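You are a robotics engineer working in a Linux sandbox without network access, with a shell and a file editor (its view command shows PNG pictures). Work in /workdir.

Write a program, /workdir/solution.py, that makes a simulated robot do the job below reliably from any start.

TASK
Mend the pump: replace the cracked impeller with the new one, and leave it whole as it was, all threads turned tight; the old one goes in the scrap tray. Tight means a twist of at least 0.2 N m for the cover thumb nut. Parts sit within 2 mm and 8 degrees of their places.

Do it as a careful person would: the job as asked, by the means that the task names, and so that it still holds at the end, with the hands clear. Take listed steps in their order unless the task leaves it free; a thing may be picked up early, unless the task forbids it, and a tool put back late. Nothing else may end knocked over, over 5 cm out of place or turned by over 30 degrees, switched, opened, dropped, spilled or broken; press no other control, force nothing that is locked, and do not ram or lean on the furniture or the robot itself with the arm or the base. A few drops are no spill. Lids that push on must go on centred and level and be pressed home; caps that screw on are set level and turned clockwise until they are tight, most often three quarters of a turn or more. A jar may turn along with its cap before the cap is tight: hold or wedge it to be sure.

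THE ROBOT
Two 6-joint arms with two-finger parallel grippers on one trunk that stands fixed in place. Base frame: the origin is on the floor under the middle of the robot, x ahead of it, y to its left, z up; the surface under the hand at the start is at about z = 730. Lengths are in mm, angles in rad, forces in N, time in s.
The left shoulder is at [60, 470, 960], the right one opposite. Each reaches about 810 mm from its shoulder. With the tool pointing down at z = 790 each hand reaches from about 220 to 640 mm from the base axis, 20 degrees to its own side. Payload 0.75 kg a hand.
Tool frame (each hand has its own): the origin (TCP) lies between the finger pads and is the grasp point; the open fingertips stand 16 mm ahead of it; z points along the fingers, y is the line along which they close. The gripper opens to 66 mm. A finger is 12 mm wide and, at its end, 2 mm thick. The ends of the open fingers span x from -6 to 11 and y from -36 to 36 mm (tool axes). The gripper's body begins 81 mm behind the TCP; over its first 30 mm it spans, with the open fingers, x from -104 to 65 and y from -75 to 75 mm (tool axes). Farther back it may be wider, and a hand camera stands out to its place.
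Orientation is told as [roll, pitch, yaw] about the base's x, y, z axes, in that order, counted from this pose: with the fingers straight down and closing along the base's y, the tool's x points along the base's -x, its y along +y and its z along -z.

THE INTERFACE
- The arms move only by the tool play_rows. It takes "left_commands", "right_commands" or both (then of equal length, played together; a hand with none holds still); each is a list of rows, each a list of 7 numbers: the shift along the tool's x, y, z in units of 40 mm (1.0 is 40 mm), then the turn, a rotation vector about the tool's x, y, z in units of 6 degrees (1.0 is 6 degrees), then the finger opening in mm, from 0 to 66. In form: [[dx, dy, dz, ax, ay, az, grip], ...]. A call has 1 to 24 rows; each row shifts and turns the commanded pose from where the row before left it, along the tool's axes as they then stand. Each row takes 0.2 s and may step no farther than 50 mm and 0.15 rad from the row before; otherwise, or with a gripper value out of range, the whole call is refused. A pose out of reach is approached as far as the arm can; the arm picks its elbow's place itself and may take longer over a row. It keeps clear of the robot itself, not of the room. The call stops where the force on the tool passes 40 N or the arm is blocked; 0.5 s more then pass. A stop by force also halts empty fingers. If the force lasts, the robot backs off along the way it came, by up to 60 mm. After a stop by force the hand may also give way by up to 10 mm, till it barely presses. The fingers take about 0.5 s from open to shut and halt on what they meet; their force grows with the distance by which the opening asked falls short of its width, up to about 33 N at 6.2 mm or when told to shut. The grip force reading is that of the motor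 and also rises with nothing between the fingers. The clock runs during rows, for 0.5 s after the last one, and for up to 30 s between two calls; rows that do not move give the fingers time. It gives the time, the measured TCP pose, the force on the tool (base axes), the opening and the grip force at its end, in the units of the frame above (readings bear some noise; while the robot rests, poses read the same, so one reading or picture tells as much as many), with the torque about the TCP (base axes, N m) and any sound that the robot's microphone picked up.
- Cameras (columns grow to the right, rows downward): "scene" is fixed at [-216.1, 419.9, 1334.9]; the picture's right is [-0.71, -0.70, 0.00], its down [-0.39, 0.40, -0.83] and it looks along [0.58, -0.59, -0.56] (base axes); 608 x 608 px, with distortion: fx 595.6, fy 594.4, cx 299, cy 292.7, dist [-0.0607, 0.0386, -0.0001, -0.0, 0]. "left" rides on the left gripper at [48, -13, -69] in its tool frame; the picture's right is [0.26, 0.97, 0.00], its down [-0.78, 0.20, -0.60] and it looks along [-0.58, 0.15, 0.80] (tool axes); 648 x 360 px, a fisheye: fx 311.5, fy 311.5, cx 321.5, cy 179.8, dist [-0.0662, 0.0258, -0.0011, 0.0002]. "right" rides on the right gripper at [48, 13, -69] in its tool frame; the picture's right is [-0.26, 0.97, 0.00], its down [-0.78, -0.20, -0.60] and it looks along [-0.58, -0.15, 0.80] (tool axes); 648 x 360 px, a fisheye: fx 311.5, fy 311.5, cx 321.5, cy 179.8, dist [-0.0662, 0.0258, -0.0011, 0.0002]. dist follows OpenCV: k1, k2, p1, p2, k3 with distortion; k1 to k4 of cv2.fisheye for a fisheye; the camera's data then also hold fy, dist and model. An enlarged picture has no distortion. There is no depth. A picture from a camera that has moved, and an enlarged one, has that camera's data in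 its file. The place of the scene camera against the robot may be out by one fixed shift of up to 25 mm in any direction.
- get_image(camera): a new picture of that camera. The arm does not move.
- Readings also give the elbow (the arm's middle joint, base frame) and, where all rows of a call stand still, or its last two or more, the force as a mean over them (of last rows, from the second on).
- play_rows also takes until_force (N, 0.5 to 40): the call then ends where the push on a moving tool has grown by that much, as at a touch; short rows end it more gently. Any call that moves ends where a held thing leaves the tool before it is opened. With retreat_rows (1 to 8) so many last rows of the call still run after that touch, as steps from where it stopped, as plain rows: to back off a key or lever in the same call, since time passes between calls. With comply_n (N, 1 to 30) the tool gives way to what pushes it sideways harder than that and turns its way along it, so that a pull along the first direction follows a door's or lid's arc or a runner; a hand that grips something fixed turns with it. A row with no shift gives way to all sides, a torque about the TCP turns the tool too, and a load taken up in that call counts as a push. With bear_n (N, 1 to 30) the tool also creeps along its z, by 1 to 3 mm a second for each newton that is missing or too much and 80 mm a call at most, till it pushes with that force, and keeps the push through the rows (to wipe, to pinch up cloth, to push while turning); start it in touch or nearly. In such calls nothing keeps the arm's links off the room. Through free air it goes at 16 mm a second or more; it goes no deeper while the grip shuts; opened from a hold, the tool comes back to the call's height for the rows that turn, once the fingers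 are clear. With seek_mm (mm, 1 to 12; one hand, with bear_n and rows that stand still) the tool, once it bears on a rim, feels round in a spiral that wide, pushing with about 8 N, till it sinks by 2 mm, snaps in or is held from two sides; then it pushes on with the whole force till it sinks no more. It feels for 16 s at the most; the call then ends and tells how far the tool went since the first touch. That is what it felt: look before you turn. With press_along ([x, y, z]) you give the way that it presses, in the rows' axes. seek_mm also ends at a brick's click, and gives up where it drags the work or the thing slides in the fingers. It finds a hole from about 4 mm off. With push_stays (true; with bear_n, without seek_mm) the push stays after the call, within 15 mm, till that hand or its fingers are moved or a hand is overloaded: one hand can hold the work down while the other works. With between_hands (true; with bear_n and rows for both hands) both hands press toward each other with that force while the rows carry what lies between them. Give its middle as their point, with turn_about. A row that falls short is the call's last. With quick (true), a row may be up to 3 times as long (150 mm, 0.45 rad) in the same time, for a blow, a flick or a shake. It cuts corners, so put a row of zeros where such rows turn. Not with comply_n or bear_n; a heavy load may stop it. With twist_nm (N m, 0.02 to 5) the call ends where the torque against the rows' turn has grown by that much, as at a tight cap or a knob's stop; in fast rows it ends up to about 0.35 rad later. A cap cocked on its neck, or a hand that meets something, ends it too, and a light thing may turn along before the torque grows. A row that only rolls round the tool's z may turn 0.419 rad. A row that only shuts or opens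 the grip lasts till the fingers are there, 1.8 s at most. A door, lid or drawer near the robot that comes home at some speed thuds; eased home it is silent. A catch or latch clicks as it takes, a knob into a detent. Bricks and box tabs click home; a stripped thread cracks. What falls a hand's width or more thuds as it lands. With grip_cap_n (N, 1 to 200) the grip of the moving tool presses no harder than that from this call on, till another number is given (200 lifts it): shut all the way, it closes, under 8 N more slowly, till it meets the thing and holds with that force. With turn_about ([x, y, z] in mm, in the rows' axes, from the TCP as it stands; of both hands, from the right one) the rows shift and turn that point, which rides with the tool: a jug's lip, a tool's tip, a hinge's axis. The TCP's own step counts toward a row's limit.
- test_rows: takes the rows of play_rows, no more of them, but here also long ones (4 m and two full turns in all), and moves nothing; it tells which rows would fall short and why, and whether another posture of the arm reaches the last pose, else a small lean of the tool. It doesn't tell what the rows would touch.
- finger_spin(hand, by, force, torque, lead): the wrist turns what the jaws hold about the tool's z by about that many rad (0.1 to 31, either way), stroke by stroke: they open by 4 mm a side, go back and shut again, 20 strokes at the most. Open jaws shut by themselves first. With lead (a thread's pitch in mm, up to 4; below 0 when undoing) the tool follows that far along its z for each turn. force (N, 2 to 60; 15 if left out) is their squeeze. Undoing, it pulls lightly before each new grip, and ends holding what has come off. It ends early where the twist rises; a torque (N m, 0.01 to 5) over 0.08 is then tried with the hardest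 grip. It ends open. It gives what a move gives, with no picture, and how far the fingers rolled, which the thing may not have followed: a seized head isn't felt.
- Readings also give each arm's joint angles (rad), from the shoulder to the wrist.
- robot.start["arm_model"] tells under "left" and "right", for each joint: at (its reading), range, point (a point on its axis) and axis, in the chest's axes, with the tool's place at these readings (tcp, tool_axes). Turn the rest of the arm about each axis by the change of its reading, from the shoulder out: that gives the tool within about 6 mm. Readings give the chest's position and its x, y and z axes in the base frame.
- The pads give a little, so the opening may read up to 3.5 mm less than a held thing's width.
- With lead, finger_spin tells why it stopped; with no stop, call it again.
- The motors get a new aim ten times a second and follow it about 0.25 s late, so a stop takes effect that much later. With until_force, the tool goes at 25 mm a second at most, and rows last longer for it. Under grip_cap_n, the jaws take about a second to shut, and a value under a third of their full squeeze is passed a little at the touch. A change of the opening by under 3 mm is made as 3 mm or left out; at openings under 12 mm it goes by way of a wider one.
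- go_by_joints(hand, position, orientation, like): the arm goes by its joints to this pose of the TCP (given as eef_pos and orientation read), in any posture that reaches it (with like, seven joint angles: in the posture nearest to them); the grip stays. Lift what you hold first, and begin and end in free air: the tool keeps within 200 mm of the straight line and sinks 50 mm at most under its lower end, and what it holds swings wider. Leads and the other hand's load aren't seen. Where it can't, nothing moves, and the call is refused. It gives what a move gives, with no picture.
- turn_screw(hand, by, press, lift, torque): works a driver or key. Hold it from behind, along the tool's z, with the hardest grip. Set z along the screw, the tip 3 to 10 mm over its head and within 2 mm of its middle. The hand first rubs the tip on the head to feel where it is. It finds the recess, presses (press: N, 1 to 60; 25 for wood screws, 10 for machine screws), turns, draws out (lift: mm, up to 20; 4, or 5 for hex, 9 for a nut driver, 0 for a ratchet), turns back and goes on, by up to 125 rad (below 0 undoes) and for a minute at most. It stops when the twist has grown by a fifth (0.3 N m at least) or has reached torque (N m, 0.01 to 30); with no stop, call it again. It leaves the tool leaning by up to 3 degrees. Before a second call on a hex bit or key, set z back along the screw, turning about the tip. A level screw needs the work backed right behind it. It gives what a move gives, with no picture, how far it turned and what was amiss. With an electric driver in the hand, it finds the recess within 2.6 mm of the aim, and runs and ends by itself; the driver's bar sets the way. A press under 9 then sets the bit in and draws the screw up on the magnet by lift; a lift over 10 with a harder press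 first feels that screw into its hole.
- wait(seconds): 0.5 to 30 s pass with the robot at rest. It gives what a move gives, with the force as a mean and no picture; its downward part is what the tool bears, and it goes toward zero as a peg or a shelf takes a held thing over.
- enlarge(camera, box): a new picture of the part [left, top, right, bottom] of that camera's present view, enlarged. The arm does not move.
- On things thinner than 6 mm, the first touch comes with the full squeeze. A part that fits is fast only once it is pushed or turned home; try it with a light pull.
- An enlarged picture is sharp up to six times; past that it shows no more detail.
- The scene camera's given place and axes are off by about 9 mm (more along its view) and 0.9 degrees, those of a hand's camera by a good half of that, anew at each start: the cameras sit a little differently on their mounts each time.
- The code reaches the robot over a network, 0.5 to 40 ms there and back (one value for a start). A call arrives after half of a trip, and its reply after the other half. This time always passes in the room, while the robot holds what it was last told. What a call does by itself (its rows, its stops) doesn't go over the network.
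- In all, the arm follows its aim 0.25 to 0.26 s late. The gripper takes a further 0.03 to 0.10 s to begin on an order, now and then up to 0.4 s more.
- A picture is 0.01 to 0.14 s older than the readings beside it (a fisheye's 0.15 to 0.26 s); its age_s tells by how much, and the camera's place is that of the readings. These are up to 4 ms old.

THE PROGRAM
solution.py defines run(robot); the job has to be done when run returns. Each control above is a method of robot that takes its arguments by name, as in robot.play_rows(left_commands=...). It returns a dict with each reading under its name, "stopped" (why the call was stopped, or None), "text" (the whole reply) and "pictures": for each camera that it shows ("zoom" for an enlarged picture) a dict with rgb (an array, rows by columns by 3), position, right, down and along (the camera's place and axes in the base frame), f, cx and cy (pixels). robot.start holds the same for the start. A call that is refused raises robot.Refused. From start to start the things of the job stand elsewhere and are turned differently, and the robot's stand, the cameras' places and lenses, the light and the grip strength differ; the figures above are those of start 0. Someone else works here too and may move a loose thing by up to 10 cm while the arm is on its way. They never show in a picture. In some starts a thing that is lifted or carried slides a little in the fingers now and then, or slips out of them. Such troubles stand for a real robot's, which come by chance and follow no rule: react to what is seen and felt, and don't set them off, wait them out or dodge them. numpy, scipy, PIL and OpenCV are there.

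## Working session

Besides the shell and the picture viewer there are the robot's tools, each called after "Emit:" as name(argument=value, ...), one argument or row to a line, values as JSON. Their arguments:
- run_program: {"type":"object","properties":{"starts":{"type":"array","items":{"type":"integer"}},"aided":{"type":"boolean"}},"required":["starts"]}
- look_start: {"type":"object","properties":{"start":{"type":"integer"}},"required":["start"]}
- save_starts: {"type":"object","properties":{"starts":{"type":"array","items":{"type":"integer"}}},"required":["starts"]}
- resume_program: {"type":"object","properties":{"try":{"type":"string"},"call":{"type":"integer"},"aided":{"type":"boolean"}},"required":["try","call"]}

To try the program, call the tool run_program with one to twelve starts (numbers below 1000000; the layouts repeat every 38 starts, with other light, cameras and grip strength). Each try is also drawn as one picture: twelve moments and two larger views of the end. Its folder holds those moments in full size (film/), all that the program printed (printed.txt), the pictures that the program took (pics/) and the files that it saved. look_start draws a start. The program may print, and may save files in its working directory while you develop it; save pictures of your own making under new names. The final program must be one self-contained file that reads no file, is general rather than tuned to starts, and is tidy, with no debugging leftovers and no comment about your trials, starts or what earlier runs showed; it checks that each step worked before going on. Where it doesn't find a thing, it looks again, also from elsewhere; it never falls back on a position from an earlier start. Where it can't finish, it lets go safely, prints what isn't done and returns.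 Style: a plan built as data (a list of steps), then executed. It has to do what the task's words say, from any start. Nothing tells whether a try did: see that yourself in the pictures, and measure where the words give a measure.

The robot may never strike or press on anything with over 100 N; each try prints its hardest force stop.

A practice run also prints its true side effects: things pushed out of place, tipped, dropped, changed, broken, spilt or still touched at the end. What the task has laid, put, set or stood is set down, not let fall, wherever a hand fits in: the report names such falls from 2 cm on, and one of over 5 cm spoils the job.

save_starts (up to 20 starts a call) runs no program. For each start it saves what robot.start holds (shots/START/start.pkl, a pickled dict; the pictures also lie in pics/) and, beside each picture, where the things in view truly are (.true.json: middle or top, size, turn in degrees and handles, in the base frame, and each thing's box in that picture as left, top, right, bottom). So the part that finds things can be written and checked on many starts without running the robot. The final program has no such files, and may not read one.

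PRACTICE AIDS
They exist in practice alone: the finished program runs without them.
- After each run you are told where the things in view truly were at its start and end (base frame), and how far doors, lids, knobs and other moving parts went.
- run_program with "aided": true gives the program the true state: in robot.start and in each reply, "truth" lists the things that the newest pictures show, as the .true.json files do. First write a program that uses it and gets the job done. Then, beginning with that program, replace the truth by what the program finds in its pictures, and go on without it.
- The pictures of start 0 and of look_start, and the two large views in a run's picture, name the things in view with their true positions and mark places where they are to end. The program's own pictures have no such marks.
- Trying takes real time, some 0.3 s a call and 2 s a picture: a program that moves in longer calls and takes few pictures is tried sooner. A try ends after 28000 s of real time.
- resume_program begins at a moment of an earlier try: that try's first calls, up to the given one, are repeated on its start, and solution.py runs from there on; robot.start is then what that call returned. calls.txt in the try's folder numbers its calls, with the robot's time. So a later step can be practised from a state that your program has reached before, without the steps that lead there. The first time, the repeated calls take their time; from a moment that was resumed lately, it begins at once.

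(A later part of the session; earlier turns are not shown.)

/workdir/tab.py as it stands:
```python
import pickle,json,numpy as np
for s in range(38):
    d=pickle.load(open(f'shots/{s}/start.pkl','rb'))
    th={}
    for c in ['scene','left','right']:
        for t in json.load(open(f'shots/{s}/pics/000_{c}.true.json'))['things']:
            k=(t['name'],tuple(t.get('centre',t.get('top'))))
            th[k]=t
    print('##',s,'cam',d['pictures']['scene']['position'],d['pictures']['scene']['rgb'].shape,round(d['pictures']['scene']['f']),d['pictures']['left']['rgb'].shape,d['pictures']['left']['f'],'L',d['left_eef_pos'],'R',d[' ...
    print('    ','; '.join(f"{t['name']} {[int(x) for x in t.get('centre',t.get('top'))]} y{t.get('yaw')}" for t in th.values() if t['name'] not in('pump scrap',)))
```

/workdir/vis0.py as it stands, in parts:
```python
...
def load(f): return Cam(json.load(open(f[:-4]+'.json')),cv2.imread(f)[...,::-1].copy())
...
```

```bash
cd /workdir && cat src/c_pics.py src/d_models.py
```

```text
# ---------------------------------------------------------------- pictures


def ramp(x, low, high):
    return np.clip((x - low) / (high - low), 0, 1)


class Picture:
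    """A white-balanced picture, its lens, and how much each pixel shows of each colour."""

    def __init__(self, data):
        self.pose = frame(data["position"], Rotation.from_matrix(
            np.c_[data["right"], data["down"], data["along"]]).as_matrix())
        self.focal = np.array([data["f"], data.get("fy", data["f"])])
        self.centre = np.array([data["cx"], data["cy"]])
        self.size = np.array(data["rgb"].shape[1::-1])
        self.slants = np.linspace(0, 1.35, 1400)
        k = data.get("dist", np.zeros(4))
        if data.get("model") == "fisheye":
            self.radii = self.slants * np.polyval([k[3], k[2], k[1], k[0], 1], self.slants ** 2)
        else:
            self.radii = np.tan(self.slants) * np.polyval([k[1], k[0], 1], np.tan(self.slants) ** 2)
        self.rgb = self.balance(data["rgb"].astype(np.float32))
        r, g, b = np.moveaxis(cv2.GaussianBlur(self.rgb, (0, 0), 0.7), 2, 0)
        top = np.maximum(np.maximum(r, g), b)
        red = ramp((r - g) / (top + 0.1), 0.42, 0.58) * ramp((g - b) / (top + 0.1), 0.25, 0.12)
        brass = ramp((np.minimum(r, g) - b) / (top + 0.1), 0.12, 0.3) * (1 - red)
        blue = ramp((b - r) / (top + 0.1), 0.12, 0.3)
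        plain = np.clip(1 - red - brass - blue, 0, 1)
        dark = plain * ramp(top, 0.42, 0.22)
        self.colours = np.dstack([plain - dark, brass, blue, red, dark, plain - dark])

    @staticmethod
    def balance(rgb):
        """Scale the channels so that the commonest near-grey, the bench, becomes 1."""
        pixels = cv2.blur(rgb, (5, 5))[::4, ::4].reshape(-1, 3) + 1
        top = pixels.max(1)
        pixels = pixels[(top > 70) & (top < 250) & (pixels.min(1) > 0.68 * top)]
        if len(pixels) < 50:
            return rgb / 180
        tints = np.log(pixels[:, [0, 2]] / pixels[:, [1]])
        votes, red, blue = np.histogram2d(*tints.T, 40, [[-0.4, 0.4]] * 2)
        i, j = np.unravel_index(cv2.GaussianBlur(votes, (0, 0), 1.5).argmax(), votes.shape)
        near = np.linalg.norm(tints - [red[i] + 0.01, blue[j] + 0.01], axis=1) < 0.08
        return rgb / np.median(pixels[near], 0).astype(np.float32)

    def project(self, points):
        """Pixels of points given in the camera's frame."""
        aside = np.linalg.norm(points[..., :2], axis=-1, keepdims=True) + 1e-9
        radius = np.interp(np.arctan2(aside, points[..., 2:]), self.slants, self.radii)
        return points[..., :2] / aside * radius * self.focal + self.centre

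    def rays(self, pixels):
        flat = (np.asarray(pixels, float) - self.centre) / self.focal
        radius = np.linalg.norm(flat, axis=-1, keepdims=True) + 1e-9
        slant = np.interp(radius, self.radii, self.slants)
        return np.concatenate([flat / radius * np.sin(slant), np.cos(slant)], -1)

    def shows(self, pixels, margin=3):
        inside = np.all((pixels >= margin) & (pixels <= self.size - 1 - margin), -1)
        return inside & (np.linalg.norm((pixels - self.centre) / self.focal, axis=-1) < 1.02)

    @staticmethod
    def read(image, pixels):
        """Values of an image at a rows-by-columns grid of pixels."""
        pixels = pixels.astype(np.float32)
        return cv2.remap(image, pixels[..., 0], pixels[..., 1], cv2.INTER_LINEAR, None, cv2.BORDER_REPLICATE)


class Outline:
    """The edges of a body that a picture should show, with the colours on their two sides."""

    def __init__(self, picture, solids, pose, others=()):
        samples = np.vstack([solid.samples for solid in solids])
        points = carry(pose, samples[:, :3])
        sight = unit(points) @ pose[:3, :3]
        front1, front2 = (np.sum(samples[:, k:k + 3] * sight, 1) < 0 for k in (6, 9))
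        crease = np.sum(samples[:, 6:9] * samples[:, 9:12], 1) < 0.8
        keep = ((front1 != front2) | (front1 & crease)) & (samples[:, 12] > 0)
        keep &= picture.shows(picture.project(points), -40)
        samples, points = samples[keep], points[keep]
        pixels = picture.project(points)
        along = picture.project(points + 0.1 * samples[:, 3:6] @ pose[:3, :3].T) - pixels
        normals = unit(along) @ [[0, 1], [-1, 0]]
        bodies = [(solids, pose), *others]
        open_view = cast(bodies, unit(points))[0] > np.linalg.norm(points, axis=1) - 0.4
        inner, outer = (cast(bodies, picture.rays(pixels + side * normals))[1] for side in (-1.5, 1.5))
        keep = open_view & (inner != outer)
        self.points, self.pixels, self.normals = samples[keep, :3], pixels[keep], normals[keep]
        self.inner, self.outer = inner[keep], outer[keep]
        self.weights = np.minimum(np.linalg.norm(along[keep], axis=1) * 5, 1) * samples[keep, 12]

    def evidence(self, picture, pixels, reach):
        """How well each place across each edge looks like that edge."""
        offsets = np.arange(-reach - 4, reach + 4.1, 0.5)
        lines = pixels[:, None] + offsets[:, None] * self.normals[:, None]
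        aside = self.normals[:, None] @ [[0, 1], [-1, 0]]
        profile = sum(picture.read(picture.rgb, lines + k * aside) for k in (-1, 0, 1)) / 3
        slope = np.linalg.norm(gaussian_filter1d(profile, 1.6, 1, order=1), axis=2)
        colours, rows = picture.read(picture.colours, lines), np.arange(len(pixels))
        contrast = colours[rows, :, self.inner] - colours[rows, :, self.outer]
        contrast = gaussian_filter1d(contrast, 1.5, 1)
        match = np.clip((contrast[:, :-8] - contrast[:, 8:])[:, 4:-4] / 1.2, 0, 1)
        match[(self.inner % STEEL == GREY) & (self.outer % STEEL == GREY)] = 0.5
        return offsets[8:-8], slope[:, 8:-8], match * picture.shows(lines[:, 8:-8])

    def find(self, picture, pixels, reach):
        """The offset across each edge at which the picture shows it, and how clearly."""
        offsets, slope, match = self.evidence(picture, pixels, reach)
        left, mid, right = slope[:, :-2], slope[:, 1:-1], slope[:, 2:]
        clear = np.sqrt(np.minimum(mid / 0.08, 1)) * match[:, 1:-1] * ((mid >= left) & (mid > right))
        best = (clear * mid ** 0.3 * np.exp(-0.7 * (offsets[1:-1] / reach) ** 2)).argmax(1)
        left, mid, right, clear = (a[np.arange(len(best)), best] for a in (left, mid, right, clear))
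        return offsets[1:-1][best] + 0.25 * np.clip((right - left) / (2 * mid - left - right + 1e-9), -1, 1), clear


class Fit:
    """The pose of a body in a camera's frame that best lays its edges on the picture's."""

    def __init__(self, picture, solids, guess, doubt, others=(), about=np.eye(4), reaches=(8, 5, 3, 2)):
        """doubt: how far the guess may be out, along the axes of the frame about (body's frame)."""
        self.pose, self.support, self.seen = guess, 0.0, 0.0
        prior = self.information = np.linalg.inv(doubt if doubt.ndim == 2 else np.diag(doubt ** 2))
        six = np.zeros(6)

        def moved(change):
            return guess @ about @ nudge(change) @ inv(about)

        for reach in reaches:
            edges = self.edges = Outline(picture, solids, self.pose, others)
            if len(edges.points) < 5:
                break
            offsets, clear = edges.find(picture, edges.pixels, reach)
            targets = np.sum(edges.pixels * edges.normals, 1) + offsets

            def across(change):
                return np.sum(picture.project(carry(moved(change), edges.points)) * edges.normals, 1)

            now = across(six)
            slopes = np.stack([(across(six + step) - now) / step.sum() for step in np.diag(spread(0.01, 0.01))], 1)
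            change = np.zeros(6)
            for scale in np.geomspace(reach, max(reach / 5, 0.6), 8):
                misses = targets - now - slopes @ change
                weights = edges.weights * clear / (1 + (misses / scale) ** 2) ** 2 / max(scale, 1.5) ** 2
                self.information = prior + slopes.T @ (weights[:, None] * slopes)
                change = np.linalg.solve(self.information, slopes.T @ (weights * (targets - now)) - prior @ six)
            six = six + change
            self.pose = moved(six)
            self.misses, self.clear = misses, clear
            self.seen = np.sum(edges.weights * picture.shows(edges.pixels))
            self.support = np.sum(edges.weights * (clear > 0.25) * (np.abs(misses) < 1.2)) / max(self.seen, 1)
        self.doubt = np.linalg.inv(self.information)
        self.good = self.support > 0.45 and self.seen > 30


# ---------------------------------------------------------------- the parts

BENCH = 730.0
STUD_Y = 54.0
FLANGE_Z = 80.0
LOZENGE = hull(circle(38, sides=64), circle(11, (0, STUD_Y)), circle(11, (0, -STUD_Y)))


def make_pump(P={}):
    g = lambda k, v: P.get(k, v)
    solids = [Solid(BLUE, oblong(g('px', 55), g('py', 70), g('pr', 2.5)), 0, g('pz', 7)),
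              Solid(BLUE, circle(24), 7, 40, sure=0),
              Solid(BRASS, circle(g('br', 38), sides=48), g('bz', 42), 72, sure=0.5),
              Solid(BRASS, LOZENGE, g('fz', 72), FLANGE_Z)]
    for sx in (-1, 1):
        port = frame((0, 0, g('oz', 62)), turn([0, sx * np.pi / 2, 0]))
        solids.append(Solid(BRASS, circle(g('or', 9), sides=16), 30, g('ol', 66), pose=port, sure=0.3))
        solids += [Solid(STEEL, circle(g('wr', 8), (sx * g('wx', 41), sy * g('wy', 56)), 20), 7, g('wz', 9)) for sy in (-1, 1)]
    return solids


def make_cover(P={}):
    return [Solid(BRASS, LOZENGE, 0, P.get('ct', 5)), Solid(BRASS, circle(15), 5, 20.5)]


def make_nut(P={}):
    return [Solid(STEEL, circle(P.get('nr', 12.6)), 0, 14), Solid(DARK, circle(P.get('hr', 3.2), sides=16), 13.9, 14.01, step=0.7)]


def make_fingers(opening, P={}):
    g = lambda k, v: P.get(k, v)
    fingers = []
    for side in (-1, 1):
        def section(x0, x1, thick, inner):
            y = np.sort(side * (opening / 2 + np.array([inner, thick])))
            return np.array([[x0, y[0]], [x1, y[0]], [x1, y[1]], [x0, y[1]]])
        fingers.append(Solid(DARK, section(g('xc', -11.9), g('xd', 15), g('yb', 14.6), g('fb', 2.8)), -15, g('zt', 16),
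                             section(g('xa', -1.25), g('xb', 8.75), g('yt', 1.5), g('fy', 0)), step=0.7))
        fingers[-1].samples[fingers[-1].samples[:, 2] < -10, 12] = 0
    return fingers
```

```bash
cd /workdir && cat src/e_arm.py devtools.py x1.py dv.py t1.py t2.py
```

```text
# ---------------------------------------------------------------- the arms

MOVING_JOINTS = [0, 1, 3, 4, 5, 6]
SLACK = np.array([3.5, 21, 7, 2.5, 3, 2.5]) / 1000   # half of each joint's friction band, rad
SAG = np.array([0, -14, 3, 0, 0, 0]) / 1000          # the middle of that band
NEGLIGIBLE = np.array([0.6, 1.5, 1.5, 1.5, 1.5, 3]) / 1000


class Trouble(Exception):
    """A step didn't work."""


class Arm:
    """One arm: its kinematics, what its camera has shown of their errors, and its moves."""

    def __init__(self, robot, name):
        self.robot, self.name = robot, name
        model, chest = robot.start["arm_model"][name], np.array(robot.start["chest position"])
        self.rest = np.array(model["at"])[MOVING_JOINTS]
        self.pivots = np.array(model["point"])[MOVING_JOINTS] + chest
        self.axes = unit(np.array(model["axis"])[MOVING_JOINTS])
        self.tool = frame(model["tcp"] + chest, Rotation.from_matrix(np.transpose(model["tool_axes"])).as_matrix())
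        self.shoulder = self.pivots[1]
        self.slack, self.grip = np.zeros(6), 66.0
        self.note(robot.start)
        self.mount = inv(self.reading) @ Picture(robot.start["pictures"][name]).pose
        self.errors = np.zeros(18)
        self.doubt = np.diag(np.r_[np.radians([0.4, 0.7, 0.7, 2, 2, 3]), spread(7, 0.4), spread(0.5, 0.3)] ** 2)
        self.seen_from = self.reading

    def note(self, reply):
        self.reply = reply
        axes = Rotation.from_euler("xyz", reply[self.name + "_orientation"]).as_matrix() @ FINGERS_DOWN
        self.reading = frame(reply[self.name + "_eef_pos"], axes)
        self.joints = self.solve(self.reading, np.array(reply[self.name + "_joint angles"])[MOVING_JOINTS])
        self.opening = reply[self.name + "_opening"]
        self.force = np.array(reply[self.name + "_ft_force"])
        return reply

    def forward(self, joints):
        """The tool's pose at these joint angles, and its Jacobian."""
        pose, axes, pivots = np.eye(4), [], []
        for axis, pivot, turned in zip(self.axes, self.pivots,
                                       Rotation.from_rotvec(self.axes * (joints - self.rest)[:, None]).as_matrix()):
            axes.append(pose[:3, :3] @ axis)
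            pivots.append(carry(pose, pivot))
            pose = pose @ frame(pivot - turned @ pivot, turned)
        pose = pose @ self.tool
        return pose, np.c_[np.cross(axes, pose[:3, 3] - pivots), axes].T

    def solve(self, goal, joints):
        for _ in range(40):
            pose, jacobian = self.forward(joints)
            step = np.linalg.solve(jacobian, np.r_[goal[:3, 3] - pose[:3, 3], turn_of(goal @ inv(pose))])
            joints = joints + step * min(1, 0.3 / (np.abs(step).max() + 1e-12))
            joints[2] = max(joints[2], 0.3)
            if np.abs(step).max() < 1e-6:
                break
        return joints

    def true_pose(self, joints, errors=None):
        """Where the tool really is: errors are joint offsets, a shift of the base, and a local rest."""
        errors = self.errors if errors is None else errors
        return nudge(errors[6:12]) @ self.forward(joints + errors[:6])[0] @ nudge(errors[12:])

    def true_joints(self, goal):
        goal = inv(nudge(self.errors[6:12])) @ goal @ inv(nudge(self.errors[12:]))
        return self.solve(goal, self.joints + self.errors[:6]) - self.errors[:6]

    @property
    def pose(self):
        return self.true_pose(self.joints)

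    @property
    def camera(self):
        return self.pose @ self.mount

    def camera_slopes(self):
        """How the camera's pose depends on the errors; their local part fades with travel."""
        gone = six_of(inv(self.seen_from) @ self.reading)
        kept = np.exp(-(np.linalg.norm(gone[:3]) + 100 * np.linalg.norm(gone[3:]) + 3) / 150)
        fade = np.r_[np.ones(12), np.full(6, kept)]
        self.seen_from, self.errors = self.reading, self.errors * fade
        self.doubt = self.doubt * np.outer(fade, fade) + np.diag(np.r_[np.zeros(12), spread(0.7, 0.25) ** 2] * (1 - fade ** 2))
        back = inv(self.camera)
        return np.stack([six_of(back @ self.true_pose(self.joints, self.errors + step) @ self.mount) / 1e-4
                         for step in np.eye(18) * 1e-4], 1)

    def locate(self, picture, solids, pose, others=(), reaches=(8, 5, 3, 2)):
        """Correct the arm's errors by a fixed body of known pose in its camera's picture."""
        slopes = self.camera_slopes()
        guess, doubt = inv(self.camera) @ pose, slopes @ self.doubt @ slopes.T
        fit = Fit(picture, solids, guess, doubt, others, inv(guess), reaches)
        if fit.good:
            gain = self.doubt @ slopes.T @ np.linalg.inv(doubt)
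            self.errors = self.errors + gain @ six_of(guess @ inv(fit.pose))
            self.doubt = self.doubt - gain @ (doubt - fit.doubt) @ gain.T
        return fit

    def play(self, poses, **options):
        """Play the rows that lead through these commanded poses."""
        steps = [six_of(inv(a) @ b) for a, b in zip(poses, poses[1:])]
        rows = [[*(step / spread(40, 6)).tolist(), self.grip] for step in steps]
        for k in range(0, len(rows), 24):
            if self.note(self.robot.play_rows(**{self.name + "_commands": rows[k:k + 24]}, **options))["stopped"]:
                break
        return self.reply

    def step(self, goal, stride=45, **options):
        """One straight move toward the goal, which first takes up the joints' slack."""
        before, change = self.joints, self.true_joints(goal) - self.joints
        change[np.abs(change) < NEGLIGIBLE] = 0
        slack = np.where(change == 0, self.slack, np.sign(change) * SLACK)
        now, taut, end = (self.forward(before + SAG + x)[0] for x in (self.slack, slack, slack + change))
        way = six_of(inv(taut) @ end)
        count = int(max(np.linalg.norm(way[:3]) / stride, np.linalg.norm(way[3:]) / 0.13)) + 1
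        poses = [taut @ nudge(way * (k + 1) / count) for k in range(count)]
        first = six_of(inv(now) @ poses[0])
        if np.linalg.norm(first[:3]) > 48 or np.linalg.norm(first[3:]) > 0.14 or count > 1:
            poses.insert(0, taut)
        reply = self.play([now, *poses], **options)
        moved = self.joints - before
        self.slack = np.where((np.abs(moved) > 0.0025) & (moved * change > 0), slack,
                              np.clip(slack + change - moved, -SLACK, SLACK))
        return reply


import pickle, time, os
np.set_printoptions(precision=2,suppress=True,linewidth=200)
_out=open('dev.txt','w')
def say(*a):
    print(*a,file=_out,flush=True)
class Spy:
    def __init__(s,robot):
        s._r=robot; s.start=robot.start; s.Refused=robot.Refused; s.n=0; s.f=open('log.pkl','wb'); s._add('start',{},robot.start)
    def _add(s,name,kw,r):
        rr={k:v for k,v in r.items() if k!='pictures'}
        pickle.dump(dict(n=s.n,name=name,kw=kw,r=rr),s.f); s.f.flush()
    def __getattr__(s,name):
        def f(**kw):
            r=getattr(s._r,name)(**kw); s.n+=1; s._add(name,kw,r); return r
        return f
def run(robot):
    robot=Spy(robot); rng=np.random.default_rng(0)
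    h,sg,reach='left',1,590
    a=Arm(robot,h); az=-sg*.6
    base=frame([60+reach*np.cos(az),sg*470+reach*np.sin(az),850],turn(UP*az)@FINGERS_DOWN)
    a.step(base)
    def test(tag,rows,n=10,**kw):
        Q=[]
        for k in range(n):
            r=robot.play_rows(left_commands=rows,**kw); Q.append(r['left_joint angles'])
        Q=np.array(Q)*1000; say(tag,'elbow',(Q[:,3]-Q[0,3]).astype(int),'waist',(Q[:,0]-Q[0,0]).astype(int),'roll',(Q[:,6]-Q[0,6]).astype(int),r['time_s'])
    z=[0,0,0,0,0,0,66]
    for s in(.01,.1,.4,1.5):
        test(f'y{s}',[[0,s/40,0,0,0,0,66]])
    test('y-.4+zeros',[[0,-.4/40,0,0,0,0,66],z,z])
    test('y-.1x5',[[0,-.1/40,0,0,0,0,66]]*5)
    test('y-.4 uf',[[0,-.4/40,0,0,0,0,66]],until_force=20)
    test('y-.4 comply',[[0,-.4/40,0,0,0,0,66]],comply_n=30)
    test('y-.4 twist',[[0,-.4/40,0,0,0,0,66]],twist_nm=3)
    test('y-.4 quick',[[0,-.4/40,0,0,0,0,66]],quick=True)
    test('roll',[[0,0,0,0,0,.02,66]])
    test('zero',[z])
import glob,json,pickle,sys,copy,time
from mont import mont
for f in sorted(glob.glob('src/[a-d]_*.py')): exec(compile(open(f).read(),f,'exec'))
np.set_printoptions(precision=2,suppress=True,linewidth=200)
def loadpic(f):
    d=json.load(open(f[:-4]+'.json')); d['rgb']=cv2.imread(f)[...,::-1].copy(); p=Picture(d); p.raw=d['rgb']; return p
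def shifted(solids,pose):
    out=[]
    for s in solids:
        s=copy.copy(s); R=pose[:3,:3]
        s.normals=s.normals@R.T; s.offsets=s.offsets+s.normals@pose[:3,3]; s.corners=carry(pose,s.corners)
        m=s.samples; s.samples=np.c_[carry(pose,m[:,:3]),m[:,3:6]@R.T,m[:,6:9]@R.T,m[:,9:12]@R.T,m[:,12]]
        out.append(s)
    return out
def draw(p,fits,sc=2,box=None):
    im=cv2.resize(p.raw[...,::-1],None,fx=sc,fy=sc,interpolation=cv2.INTER_CUBIC)
    for f in fits:
        if not hasattr(f,'misses'): continue
        px=p.project(carry(f.pose,f.edges.points))
        for q,m,c in zip(px,f.misses,f.clear):
            cv2.circle(im,tuple(np.round(((q+.5)*sc-.5)*16).astype(int)),16,(0,255,0) if c>.25 and abs(m)<1.2 else (255,0,255),-1,cv2.LINE_AA,4)
    if box: im=im[box[1]*sc:box[3]*sc,box[0]*sc:box[2]*sc]
    return im
def classim(p):
    pal=np.array([[160,160,160],[0,200,255],[255,80,0],[0,0,255],[0,0,0],[0,0,0]],np.float32)
    return (p.colours@pal).clip(0,255).astype(np.uint8)
def coarse(p,solids,pose,others=(),rad=60):
    e=Outline(p,solids,pose,others)
    g=np.arange(-rad,rad+1,2.); sh=np.stack(np.meshgrid(g,g),-1).reshape(-1,2)
    sc=0; rows=np.arange(len(e.pixels)); col=cv2.GaussianBlur(p.colours,(0,0),2)
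    for side in(-1,1):
        px=e.pixels[:,None]+side*4*e.normals[:,None]+sh
        c=p.read(col,px); sc=sc-side*(c[rows,:,e.inner]-c[rows,:,e.outer])*p.shows(px)
    sc=e.weights@np.clip(sc,0,2)
    b=sh[sc.argmax()]; m=e.pixels[p.shows(e.pixels)].mean(0)
    r0,r1=p.rays(m),p.rays(m+b)
    return frame(axes=turn(np.cross(r0,r1)))@pose,b
from dv import *
def closed(P={}):
    return make_pump(P)+shifted(make_cover(P),frame((0,0,80)))+sum([shifted(make_nut(P),frame((0,s*54,85))) for s in(-1,1)],[])
if __name__=='__main__':
  M=closed(); ims=[]; out=[]
  for s,c in((2,(400,-5)),(0,(350,45)),(11,(400,45))):
    L=pickle.load(open(f'runs/007_start{s}/log.pkl','rb'))
    fs=sorted(glob.glob(f"runs/007_start{s}/pics/*.png"))[3:]
    for e in L:
        if e['name']=='play_rows': r=e['r']
        if e['name']!='get_image': continue
        h=e["kw"]["camera"]; f=fs.pop(0)
        t=time.time(); p=loadpic(f); W=frame((*c,730)); g=inv(p.pose)@W
        g2,b=coarse(p,M,g)
        F=Fit(p,M,g2,spread(10,4),about=inv(g2),reaches=(14,10,8,5,3,2))
        cam=W@inv(F.pose); d=np.r_[cam[:3,3]-p.pose[:3,3],np.degrees(turn_of(cam@inv(p.pose)))]
        print(s,h,e['n'],b,d,round(F.support,2),int(F.seen),round(time.time()-t,2))
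        out.append((s,h,f,r,cam,F.pose,F.support))
        if e['n'] in(7,13,69,): ims.append(draw(p,[F],2,(150,0,470,270)))
  pickle.dump(out,open('fit1.pkl','wb'))
  mont(ims,'v/m.png',3)
from ba import *
items=[]
for s in range(38):
    r=pickle.load(open(f'shots/{s}/start.pkl','rb'))
    for h in('left','right'):
        p=loadpic(f'shots/{s}/pics/000_{h}.png'); g=inv(p.pose)@tool_of(r,h)
        items.append(dict(pic=p,make=lambda P:make_fingers(66,P),key=66,pose=g,doubt=spread(3,0.4),about=inv(g),fixed=True,reaches=(30,20,10,5,3,2)))
for s in(19,13):
    L=pickle.load(open(f'runs/008_start{s}/log.pkl','rb'))
    rs=[e['r'] for e in L if e['name']=='play_rows'][-4:]
    for r,f in list(zip(rs,sorted(glob.glob(f'runs/008_start{s}/pics/*left.png'))[1:]))[:3]:
        p=loadpic(f); g=inv(p.pose)@tool_of(r,'left'); o=r['left_opening']
        items.append(dict(pic=p,make=lambda P,o=o:make_fingers(o,P),key=o,pose=g,doubt=spread(3,0.4),about=inv(g),fixed=True,reaches=(30,20,10,5,3,2)))
P=dict(fy=0,fb=2,xc=-8,xd=15,yb=19,zt=16,xa=-1,xb=8.5,yt=1.3)
P=ba(items,P,['xc','xd','xa','xb','yt','fb','yb'],6)
D=np.array([six_of(inv(I['pose'])@I['fit'].pose) for I in items])
E_=np.array([np.r_[inv(I['fit'].pose)[:3,3]-inv(I['pose'])[:3,3],np.degrees(D[k,3:])] for k,I in enumerate(items)])
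print(E_[0:76:2].mean(0),E_[0:76:2].std(0));print(E_[1:76:2].mean(0),E_[1:76:2].std(0)); print(E_[[38,76,77,78,26,79,80,81]])
mont([draw(I['pic'],[I['fit']],2,(120,40,520,300)) for I in items[:2]+items[-4:-2]],'v/m.png',2)
```

View /workdir/start0/pics/000_scene.png

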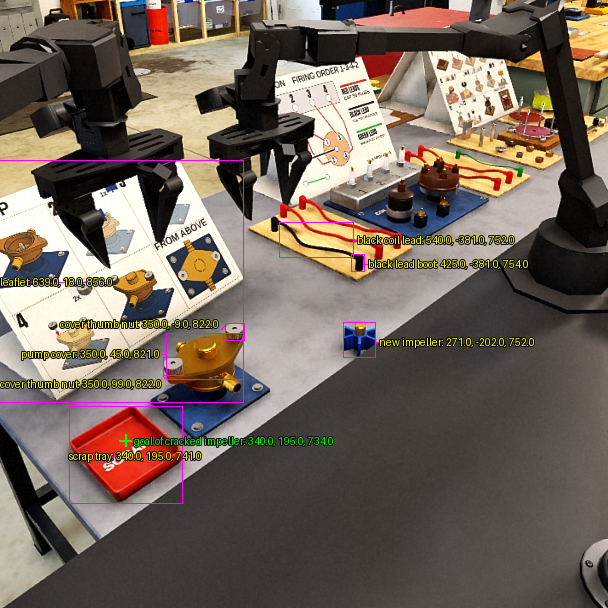

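```bash
cd /workdir && python3 tab.py; cat shots/0/pics/000_scene.true.json | head -c 3000; echo; python3 -c "
import pickle
r=pickle.load(open('shots/0/start.pkl','rb'))
print(r.keys()); print(r['arm_model']['left']); print(r['text'])"; ls runs v
```

```text
## 0 cam [-216.1  419.9 1334.9] (608, 608, 3) 596 (360, 648, 3) 311.5 L [322.0, 148.4, 1041.0] R [344.9, -79.8, 1012.2] [-0.1, 0.1, 960.1]
     new impeller [271, -202, 752] y128.0; pump cover [350, 45, 821] y-90.0; cover thumb nut [350, 99, 822] y-90.0; cover thumb nut [350, -9, 822] y-90.0; scrap tray [340, 195, 741] y-90.0; leaflet [639, 18, 856] y-82.0; black lead boot [425, -381, 754] y0.0; black coil lead [540, -381, 752] yNone
## 1 cam [ 349.5  603.7 1415.3] (608, 608, 3) 664 (360, 648, 3) 311.5 L [334.7, 116.0, 983.3] R [328.4, -132.6, 1038.8] [-0.0, -0.2, 959.8]
     new impeller [301, -92, 752] y128.0; pump cover [450, -5, 821] y-90.0; cover thumb nut [450, 49, 822] y-90.0; cover thumb nut [450, -59, 822] y-90.0; scrap tray [427, 122, 741] y-88.0
## 2 cam [ 197.6  974.4 1466.5] (608, 608, 3) 779 (360, 648, 3) 311.5 L [334.7, 116.9, 983.2] R [312.8, -166.3, 1061.1] [0.0, -0.1, 960.1]
     new impeller [253, -212, 752] y-68.0; pump cover [400, -5, 821] y-90.0; cover thumb nut [400, 49, 822] y-90.0; cover thumb nut [400, -59, 822] y-90.0; scrap tray [422, 145, 741] y-56.0; leaflet [677, -108, 856] y-99.0
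## 3 cam [-110.4  305.1 1371.2] (608, 608, 3) 692 (360, 648, 3) 311.5 L [280.4, 73.7, 1055.7] R [375.4, -183.8, 1005.6] [0.1, -0.1, 960.1]
     new impeller [519, -143, 752] y23.0; pump cover [450, -5, 821] y-90.0; cover thumb nut [450, 49, 822] y-90.0; cover thumb nut [450, -59, 822] y-90.0; scrap tray [357, -139, 741] y-20.0; black lead boot [525, -431, 754] y0.0; red lead boot [525, -493, 754] y0.0; black coil lead [640, -431, 752] yNone; leaflet [771, -98, 856] y-77.0
## 4 cam [ 227.5 -564.7 1419.7] (608, 608, 3) 641 (360, 648, 3) 311.5 L [327.1, 134.8, 1005.5] R [325.4, -140.2, 1015.5] [-0.0, 0.0, 960.1]
     new impeller [456, -138, 752] y-150.0; pump cover [450, -5, 821] y-90.0; cover thumb nut [450, 49, 822] y-90.0; cover thumb nut [450, -59, 822] y-90.0; scrap tray [440, 145, 741] y-90.0; black lead boot [525, -431, 754] y0.0; leaflet [723, -95, 856] y-92.0
## 5 cam [ 396.8  512.  1460.8] (608, 608, 3) 615 (360, 648, 3) 311.5 L [328.3, 133.1, 1004.7] R [327.9, -133.7, 1060.9] [-0.1, 0.1, 959.9]
     new impeller [411, -136, 752] y-131.0; pump cover [450, -5, 821] y-90.0; cover thumb nut [450, 49, 822] y-90.0; cover thumb nut [450, -59, 822] y-90.0; scrap tray [440, 145, 741] y-90.0
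## 6 cam [ 210.4 1010.7 1495.8] (608, 608, 3) 779 (360, 648, 3) 311.5 L [413.5, 307.8, 1061.1] R [343.2, -86.1, 982.6] [-0.2, -0.1, 960.0]
     new impeller [541, -96, 752] y-111.0; pump cover [450, 95, 821] y-90.0; cover thumb nut [450, 149, 822] y-90.0; cover thumb nut [450, 41, 822] y-90.0; scrap tray [440, 245, 741] y-90.0; black lead boot [525, -331, 754] y0.0; red lead boot [525, -393, 754] y0.0
## 7 cam [ 241.6  815.4 1598.8] (608, 608, 3) 779 (360, 648, 3) 311.5 L [350.5, 52.4, 1034.3] R [332.5, -253.9, 1052.1] [-0.0, -0.0, 959.9]
     new impeller [315, -167, 752] y-31.0; pump cover [450, -105, 821] y-90.0; cover thumb nut [450, -51, 822] y-90.0; cover thumb nut [450, -159, 822] y-90.0; scrap tray [486, 41, 741] y-52.0; black lead boot [525, -531, 754] y0.0
## 8 cam [ 266.7  578.6 1436.5] (608, 608, 3) 632 (360, 648, 3) 311.5 L [308.4, 174.9, 1082.6] R [345.2, -77.8, 1002.6] [-0.1, -0.1, 960.1]
     new impeller [473, -46, 752] y-53.0; pump cover [500, 95, 821] y-90.0; cover thumb nut [500, 149, 822] y-90.0; cover thumb nut [500, 41, 822] y-90.0; black lead boot [575, -331, 754] y0.0; scrap tray [542, 236, 741] y84.0
## 9 cam [-435.2  482.7 1479.2] (608, 608, 3) 779 (360, 648, 3) 311.5 L [260.2, 127.6, 1090.4] R [388.4, -154.6, 983.1] [0.2, -0.1, 959.9]
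     new impeller [405, -123, 752] y-92.0; pump cover [450, -5, 821] y-90.0; cover thumb nut [450, 49, 822] y-90.0; cover thumb nut [450, -59, 822] y-90.0; black lead boot [525, -431, 754] y0.0; scrap tray [472, 140, 741] y12.0; leaflet [760, -31, 856] y-72.0; red lead boot [525, -493, 754] y0.0; black coil lead [640, -431, 752] yNone
## 10 cam [ 152.7   -2.6 1673.6] (608, 608, 3) 779 (360, 648, 3) 311.5 L [321.2, 149.7, 1049.7] R [332.4, -121.7, 982.9] [0.1, 0.1, 959.9]
     new impeller [377, -107, 752] y-139.0; pump cover [350, 45, 821] y-90.0; cover thumb nut [350, 99, 822] y-90.0; cover thumb nut [350, -9, 822] y-90.0; scrap tray [381, 188, 741] y-167.0; black lead boot [425, -381, 754] y0.0; leaflet [643, -62, 856] y-92.0; red lead boot [425, -443, 754] y0.0; black coil lead [540, -381, 752] yNone
## 11 cam [-164.9  313.1 1405.6] (608, 608, 3) 689 (360, 648, 3) 311.5 L [272.7, 100.5, 1062.1] R [326.6, -137.1, 1059.9] [-0.2, -0.0, 960.0]
     new impeller [409, -118, 752] y-52.0; pump cover [400, 45, 821] y-90.0; cover thumb nut [400, 99, 822] y-90.0; cover thumb nut [400, -9, 822] y-90.0; scrap tray [289, -95, 741] y0.0; black lead boot [475, -381, 754] y0.0; leaflet [660, -23, 856] y-75.0
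## 12 cam [-216.8  556.2 1304.7] (608, 608, 3) 706 (360, 648, 3) 311.5 L [307.3, 283.9, 1113.5] R [288.3, 22.4, 980.8] [0.1, 0.0, 960.0]
     new impeller [313, -19, 752] y4.0; pump cover [350, 145, 821] y-90.0; cover thumb nut [350, 199, 822] y-90.0; cover thumb nut [350, 91, 822] y-90.0; scrap tray [340, 295, 741] y-90.0; black lead boot [425, -281, 754] y0.0; leaflet [678, 84, 856] y-82.0; red lead boot [425, -343, 754] y0.0; black coil lead [540, -281, 752] yNone
## 13 cam [ 140.7 -553.3 1300.3] (608, 608, 3) 768 (360, 648, 3) 311.5 L [313.3, 166.5, 1088.9] R [282.1, -66.3, 1055.3] [0.2, 0.1, 960.1]
     new impeller [387, -110, 752] y43.0; pump cover [350, 45, 821] y-90.0; cover thumb nut [350, 99, 822] y-90.0; cover thumb nut [350, -9, 822] y-90.0; scrap tray [340, 195, 741] y-90.0; leaflet [647, 28, 856] y-92.0
## 14 cam [ 185.6 -577.3 1328. ] (608, 608, 3) 779 (360, 648, 3) 311.5 L [317.6, 321.4, 1043.6] R [285.6, -46.5, 1039.1] [0.0, -0.1, 960.0]
     new impeller [296, 128, 752] y-105.0; pump cover [400, 95, 821] y-90.0; cover thumb nut [400, 149, 822] y-90.0; cover thumb nut [400, 41, 822] y-90.0; scrap tray [446, 231, 741] y-177.0
## 15 cam [ 255.  -510.9 1461.3] (608, 608, 3) 607 (360, 648, 3) 311.5 L [403.5, 275.4, 1004.7] R [347.4, -67.9, 1013.9] [-0.1, -0.1, 960.1]
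     new impeller [508, -63, 752] y-98.0; pump cover [400, 45, 821] y-90.0; cover thumb nut [400, 99, 822] y-90.0; cover thumb nut [400, -9, 822] y-90.0; scrap tray [350, 165, 741] y-88.0; leaflet [698, 1, 856] y-82.0; black lead boot [475, -381, 754] y0.0
## 16 cam [ 173.2 -423.5 1376.5] (608, 608, 3) 716 (360, 648, 3) 311.5 L [353.1, 225.3, 1048.3] R [286.9, -42.3, 1070.3] [0.1, -0.1, 959.9]
     new impeller [423, -78, 752] y-127.0; pump cover [450, 95, 821] y-90.0; cover thumb nut [450, 149, 822] y-90.0; cover thumb nut [450, 41, 822] y-90.0; scrap tray [440, 245, 741] y-90.0; leaflet [674, 80, 856] y-92.0
## 17 cam [ 391.8  527.4 1380.1] (608, 608, 3) 635 (360, 648, 3) 311.5 L [285.4, 52.6, 1039.8] R [355.2, -221.2, 1062.0] [-0.0, -0.1, 959.9]
     new impeller [480, -230, 752] y3.0; pump cover [450, -55, 821] y-90.0; cover thumb nut [450, -1, 822] y-90.0; cover thumb nut [450, -109, 822] y-90.0; scrap tray [440, 95, 741] y-90.0; black lead boot [525, -481, 754] y0.0; leaflet [705, -107, 856] y-108.0
## 18 cam [ 387.8 -673.6 1342.5] (608, 608, 3) 608 (360, 648, 3) 311.5 L [324.8, 142.2, 1042.6] R [323.7, -143.8, 1061.9] [-0.0, 0.0, 960.0]
     new impeller [454, -130, 752] y149.0; pump cover [450, -5, 821] y-90.0; cover thumb nut [450, 49, 822] y-90.0; cover thumb nut [450, -59, 822] y-90.0; scrap tray [454, 130, 741] y88.0
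## 19 cam [ 143.    -2.2 1672.6] (608, 608, 3) 704 (360, 648, 3) 311.5 L [365.4, 204.1, 1044.9] R [338.6, -101.5, 1036.3] [0.1, -0.1, 959.9]
     new impeller [300, -174, 752] y-72.0; pump cover [350, 45, 821] y-90.0; cover thumb nut [350, 99, 822] y-90.0; cover thumb nut [350, -9, 822] y-90.0; scrap tray [359, 189, 741] y111.0; leaflet [621, -43, 856] y-92.0; black lead boot [425, -381, 754] y0.0; black coil lead [540, -381, 752] yNone; red lead boot [425, -443, 754] y0.0
## 20 cam [  47.6  655.  1348. ] (608, 608, 3) 779 (360, 648, 3) 311.5 L [294.9, 196.6, 1109.3] R [284.1, -57.5, 1067.5] [-0.0, -0.0, 959.9]
     new impeller [364, 32, 752] y149.0; pump cover [500, 95, 821] y-90.0; cover thumb nut [500, 149, 822] y-90.0; cover thumb nut [500, 41, 822] y-90.0; scrap tray [490, 245, 741] y-90.0
## 21 cam [-170.6 -452.9 1805.7] (608, 608, 3) 779 (360, 648, 3) 311.5 L [365.6, 337.7, 1046.6] R [350.6, -49.3, 1028.7] [0.1, 0.1, 960.1]
     new impeller [240, -7, 752] y105.0; pump cover [400, 95, 821] y-90.0; cover thumb nut [400, 149, 822] y-90.0; cover thumb nut [400, 41, 822] y-90.0; scrap tray [424, 243, 741] y18.0; black lead boot [475, -331, 754] y0.0
## 22 cam [ 286.2 -532.2 1480.2] (608, 608, 3) 644 (360, 648, 3) 311.5 L [313.1, 166.4, 1061.1] R [338.8, -102.0, 982.9] [-0.1, -0.1, 960.0]
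     new impeller [349, -55, 752] y10.0; pump cover [450, 95, 821] y-90.0; cover thumb nut [450, 149, 822] y-90.0; cover thumb nut [450, 41, 822] y-90.0; scrap tray [489, -95, 741] y61.0; black lead boot [525, -331, 754] y0.0; red lead boot [525, -393, 754] y0.0; black coil lead [640, -331, 752] yNone
## 23 cam [ 107.4  127.  1622.6] (608, 608, 3) 779 (360, 648, 3) 311.5 L [321.7, 267.2, 1092.5] R [289.6, -17.2, 1036.3] [0.0, 0.1, 960.0]
     new impeller [476, 199, 752] y-74.0; pump cover [350, 95, 821] y-90.0; cover thumb nut [350, 149, 822] y-90.0; cover thumb nut [350, 41, 822] y-90.0; scrap tray [353, 228, 741] y0.0; leaflet [644, 101, 856] y-92.0; black lead boot [425, -331, 754] y0.0
## 24 cam [ 213.7 -738.4 1368.5] (608, 608, 3) 691 (360, 648, 3) 311.5 L [270.0, 105.5, 1071.1] R [322.7, -145.6, 1017.5] [-0.1, -0.0, 960.0]
     new impeller [260, -98, 752] y-46.0; pump cover [400, -55, 821] y-90.0; cover thumb nut [400, -1, 822] y-90.0; cover thumb nut [400, -109, 822] y-90.0; scrap tray [415, 92, 741] y127.0; leaflet [714, -114, 856] y-85.0; black lead boot [475, -481, 754] y0.0
## 25 cam [ 235.8  944.4 1520.9] (608, 608, 3) 779 (360, 648, 3) 311.5 L [298.1, 192.4, 1105.8] R [288.6, -29.4, 1047.4] [0.0, 0.2, 959.8]
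     new impeller [432, 88, 752] y145.0; pump cover [350, 45, 821] y-90.0; cover thumb nut [350, 99, 822] y-90.0; cover thumb nut [350, -9, 822] y-90.0; scrap tray [340, 195, 741] y-90.0; leaflet [656, -66, 856] y-102.0
## 26 cam [ 157.3 -891.3 1513.3] (608, 608, 3) 779 (360, 648, 3) 311.5 L [321.2, 149.7, 1026.4] R [328.4, -133.1, 1025.4] [0.1, 0.0, 960.0]
     new impeller [423, -206, 752] y8.0; pump cover [400, 45, 821] y-90.0; cover thumb nut [400, 99, 822] y-90.0; cover thumb nut [400, -9, 822] y-90.0; scrap tray [390, 195, 741] y-90.0; black lead boot [475, -381, 754] y0.0; red lead boot [475, -443, 754] y0.0
## 27 cam [  83.8 -194.9 1550.2] (608, 608, 3) 660 (360, 648, 3) 311.5 L [434.0, 323.5, 1049.0] R [341.0, -95.4, 1042.7] [-0.1, 0.0, 960.1]
     new impeller [388, -89, 752] y-6.0; pump cover [450, 95, 821] y-90.0; cover thumb nut [450, 149, 822] y-90.0; cover thumb nut [450, 41, 822] y-90.0; scrap tray [471, 231, 741] y103.0
## 28 cam [ -22.5 -509.5 1783.8] (608, 608, 3) 779 (360, 648, 3) 311.5 L [401.6, 274.7, 1061.7] R [341.4, -92.8, 982.4] [-0.2, -0.1, 959.9]
     new impeller [482, -19, 752] y148.0; pump cover [400, 95, 821] y-90.0; cover thumb nut [400, 149, 822] y-90.0; cover thumb nut [400, 41, 822] y-90.0; scrap tray [418, 245, 741] y-61.0; black lead boot [475, -331, 754] y0.0; leaflet [675, 3, 856] y-91.0; red lead boot [475, -393, 754] y0.0; black coil lead [590, -331, 752] yNone; red lead boot [475, -455, 754] y0.0
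## 29 cam [ 232.9  585.9 1446.7] (608, 608, 3) 731 (360, 648, 3) 311.5 L [325.5, 262.6, 1084.8] R [353.6, -16.1, 981.0] [0.2, -0.1, 960.0]
     new impeller [423, -75, 752] y169.0; pump cover [450, 145, 821] y-90.0; cover thumb nut [450, 199, 822] y-90.0; cover thumb nut [450, 91, 822] y-90.0; scrap tray [440, 295, 741] y-90.0; black lead boot [525, -281, 754] y0.0; leaflet [693, 98, 856] y-96.0; red lead boot [525, -343, 754] y0.0
## 30 cam [ 352.   585.2 1474. ] (608, 608, 3) 574 (360, 648, 3) 311.5 L [266.1, 116.7, 1080.4] R [282.2, -67.5, 1046.5] [-0.0, -0.0, 960.0]
     new impeller [287, -163, 752] y-113.0; pump cover [350, 45, 821] y-90.0; cover thumb nut [350, 99, 822] y-90.0; cover thumb nut [350, -9, 822] y-90.0; scrap tray [340, 195, 741] y-90.0; black lead boot [425, -381, 754] y0.0
## 31 cam [ 249.1  319.  1661. ] (608, 608, 3) 626 (360, 648, 3) 311.5 L [401.2, 438.1, 1051.4] R [289.7, -17.4, 1049.6] [0.1, 0.0, 960.0]
     new impeller [338, -43, 752] y22.0; pump cover [400, 145, 821] y-90.0; cover thumb nut [400, 199, 822] y-90.0; cover thumb nut [400, 91, 822] y-90.0; scrap tray [390, 295, 741] y-90.0
## 32 cam [ 120.4 -874.1 1592.6] (608, 608, 3) 779 (360, 648, 3) 311.5 L [338.0, 105.5, 1016.6] R [368.3, -198.9, 1033.1] [-0.1, 0.1, 960.2]
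     new impeller [498, -123, 752] y170.0; pump cover [400, -5, 821] y-90.0; cover thumb nut [400, 49, 822] y-90.0; cover thumb nut [400, -59, 822] y-90.0; scrap tray [413, 134, 741] y3.0; black lead boot [475, -431, 754] y0.0; leaflet [686, -74, 856] y-83.0; red lead boot [475, -493, 754] y0.0; black coil lead [590, -431, 752] yNone
## 33 cam [-300.8  452.4 1705.3] (608, 608, 3) 779 (360, 648, 3) 311.5 L [357.5, 217.8, 1057.5] R [283.6, -60.1, 1050.4] [-0.0, -0.1, 960.0]
     new impeller [365, -164, 752] y-122.0; pump cover [350, 45, 821] y-90.0; cover thumb nut [350, 99, 822] y-90.0; cover thumb nut [350, -9, 822] y-90.0; scrap tray [340, 195, 741] y-90.0; leaflet [659, 22, 856] y-79.0
## 34 cam [ 336.1 -727.4 1333.5] (608, 608, 3) 484 (360, 648, 3) 311.5 L [325.8, 139.1, 1008.3] R [328.8, -131.2, 1031.0] [0.1, -0.0, 960.0]
     new impeller [299, -46, 752] y11.0; pump cover [450, -5, 821] y-90.0; cover thumb nut [450, 49, 822] y-90.0; cover thumb nut [450, -59, 822] y-90.0; scrap tray [440, 145, 741] y-90.0; black lead boot [525, -431, 754] y0.0
## 35 cam [-164.8  502.4 1416.7] (608, 608, 3) 758 (360, 648, 3) 311.5 L [406.4, 380.3, 1016.9] R [350.7, -47.3, 1008.8] [0.0, -0.1, 959.9]
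     new impeller [327, -68, 752] y-57.0; pump cover [350, 95, 821] y-90.0; cover thumb nut [350, 149, 822] y-90.0; cover thumb nut [350, 41, 822] y-90.0; scrap tray [356, 234, 741] y-109.0; leaflet [623, 44, 856] y-72.0; black lead boot [425, -331, 754] y0.0; black coil lead [540, -331, 752] yNone; red lead boot [425, -393, 754] y0.0
## 36 cam [ 125.6   23.6 1704.8] (608, 608, 3) 639 (360, 648, 3) 311.5 L [309.6, 172.4, 1112.8] R [344.4, -80.0, 1033.9] [-0.1, -0.0, 960.0]
     new impeller [214, 16, 752] y-21.0; pump cover [350, 45, 821] y-90.0; cover thumb nut [350, 99, 822] y-90.0; cover thumb nut [350, -9, 822] y-90.0; leaflet [624, -61, 856] y-98.0; scrap tray [352, 198, 741] y144.0; black lead boot [425, -381, 754] y0.0
## 37 cam [ 151.7  905.3 1569.8] (608, 608, 3) 779 (360, 648, 3) 311.5 L [374.8, 186.2, 1015.2] R [334.0, -118.6, 1029.2] [0.0, -0.2, 960.2]
     new impeller [266, -69, 752] y172.0; pump cover [400, -5, 821] y-90.0; cover thumb nut [400, 49, 822] y-90.0; cover thumb nut [400, -59, 822] y-90.0; scrap tray [390, 145, 741] y-90.0; leaflet [694, -95, 856] y-96.0; black lead boot [475, -431, 754] y0.0
{"time_s": 0.0, "things": [{"name": "new impeller", "centre": [271.0, -202.0, 752.0], "size": [58.0, 51.0, 44.0], "yaw": 128.0, "tilt": 0, "foot_top_z": [730.0, 774.0], "box": [343, 322, 375, 357]}, {"name": "pump cover", "centre": [350.0, 45.0, 821.0], "size": [130.0, 76.0, 22.0], "yaw": -90.0, "tilt": 0, "foot_top_z": [810.0, 831.0], "box": [166, 333, 243, 379]}, {"name": "cover thumb nut", "centre": [350.0, 99.0, 822.0], "size": [26.0, 26.0, 14.0], "yaw": -90.0, "tilt": 0, "foot_top_z": [815.0, 829.0], "box": [163, 357, 183, 375]}, {"name": "cover thumb nut", "centre": [350.0, -9.0, 822.0], "size": [26.0, 26.0, 14.0], "yaw": -90.0, "tilt": 0, "foot_top_z":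 [815.0, 829.0], "box": [225, 323, 244, 340]}, {"name": "pump scrap", "top": [340.0, 195.0, 734.0], "size": [92.0, 112.0], "yaw": -90.0}, {"name": "scrap tray", "centre": [340.0, 195.0, 741.0], "size": [100.0, 120.0, 22.0], "yaw": -90.0, "tilt": 0, "foot_top_z": [730.0, 752.0], "box": [69, 406, 182, 503]}, {"name": "leaflet", "centre": [639.0, 18.0, 856.0], "size": [420.0, 215.0, 251.0], "yaw": -82.0, "tilt": 0, "foot_top_z": [730.0, 981.0], "box": [-22, 160, 243, 402]}, {"name": "black lead boot", "centre": [425.0, -381.0, 754.0], "size": [26.0, 16.0, 32.0], "yaw": 0.0, "tilt": 0, "foot_top_z": [738.0, 770.0], "box": [351, 254, 364, 271]}, {"name": "black coil lead", "centre": [540.0, -381.0, 752.0], "corners": [[643.0, -381.0, 762.0], [643.0, -381.0, 762.0], [437.0, -381.0, 762.0], [437.0, -381.0, 762.0]], "top_z": 763.0, "box": [279, 222, 353, 257]}]}
dict_keys(['stopped', 'text', 'time_s', 'left_eef_pos', 'left_orientation', 'left_ft_force', 'left_moment', 'left_opening', 'left_finger_force', 'left_joint angles', 'left_elbow', 'right_eef_pos', 'right_orientation', 'right_ft_force', 'right_moment', 'right_opening', 'right_finger_force', 'right_joint angles', 'right_elbow', 'chest position', 'chest axes', 'pictures', 'arm_model'])
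{'at': [0.88767, 0.19879, 0.0, 1.37741, -0.00105, 1.57882, 0.8868], 'range': [[-3.05433, 3.05433], [-1.81514, 1.22173], [0.0, 0.0], [0.03491, 3.10669], [-3.05433, 3.05433], [-1.8326, 2.19911], [-3.05433, 3.05433]], 'point': [[60.0, 470.0, -48.0], [60.0, 470.0, 0.0], [60.0, 470.0, 0.0], [134.3, 378.8, 282.3], [260.5, 223.6, 281.2], [323.6, 146.1, 280.7], [322.8, 147.2, 175.9]], 'axis': [[0.0, 0.0, -1.0], [0.7756, 0.6312, 0.0], [0.0, 0.0, 0.0], [0.7756, 0.6312, 0.0], [-0.6312, 0.7756, 0.0055], [0.7756, 0.6312, 0.0011], [0.0077, -0.0111, 0.9999]], 'slides': [False, False, False, False, False, False, False], 'tcp': [322.1, 148.3, 80.9], 'tool_axes': [[-1.0, 0.0001, 0.0069], [0.0002, 0.9999, 0.0111], [-0.0069, 0.0111, -0.9999]]}
time_s: 0.0
left_eef_pos: [322.0, 148.4, 1041.0]
left_orientation: [0.01, 0.007, 0.0]
left_ft_force: [0.0, 0.5, 0.4]
left_moment: [-0.03, 0.01, -0.01]
left_opening: 66.0
left_finger_force: 0.1
left_joint angles: [0.888, 0.199, 0.0, 1.377, -0.002, 1.58, 0.887]
left_elbow: [134.0, 378.8, 1241.9]
right_eef_pos: [344.9, -79.8, 1012.2]
right_orientation: [-0.01, 0.008, 0.0]
right_ft_force: [-0.8, -0.5, 0.7]
right_moment: [0.0, 0.02, 0.0]
right_opening: 66.0
right_finger_force: 0.0
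right_joint angles: [0.939, 0.457, 0.0, 1.082, 0.0, 1.616, 0.939]
right_elbow: [169.8, -319.9, 1203.0]
chest position: [-0.1, 0.1, 960.1]
chest axes: [[1.0, 0.0, 0.0], [0.0, 1.0, 0.0], [0.0, 0.0, 1.0]]
runs:
002_start1
004_start2
005_start2
006_start2
007_start0
007_start11
007_start2
008_start13
008_start19
009_start11
009_start2
010_start2
011_start2

v:
m.png
m1.png
m2.png
```

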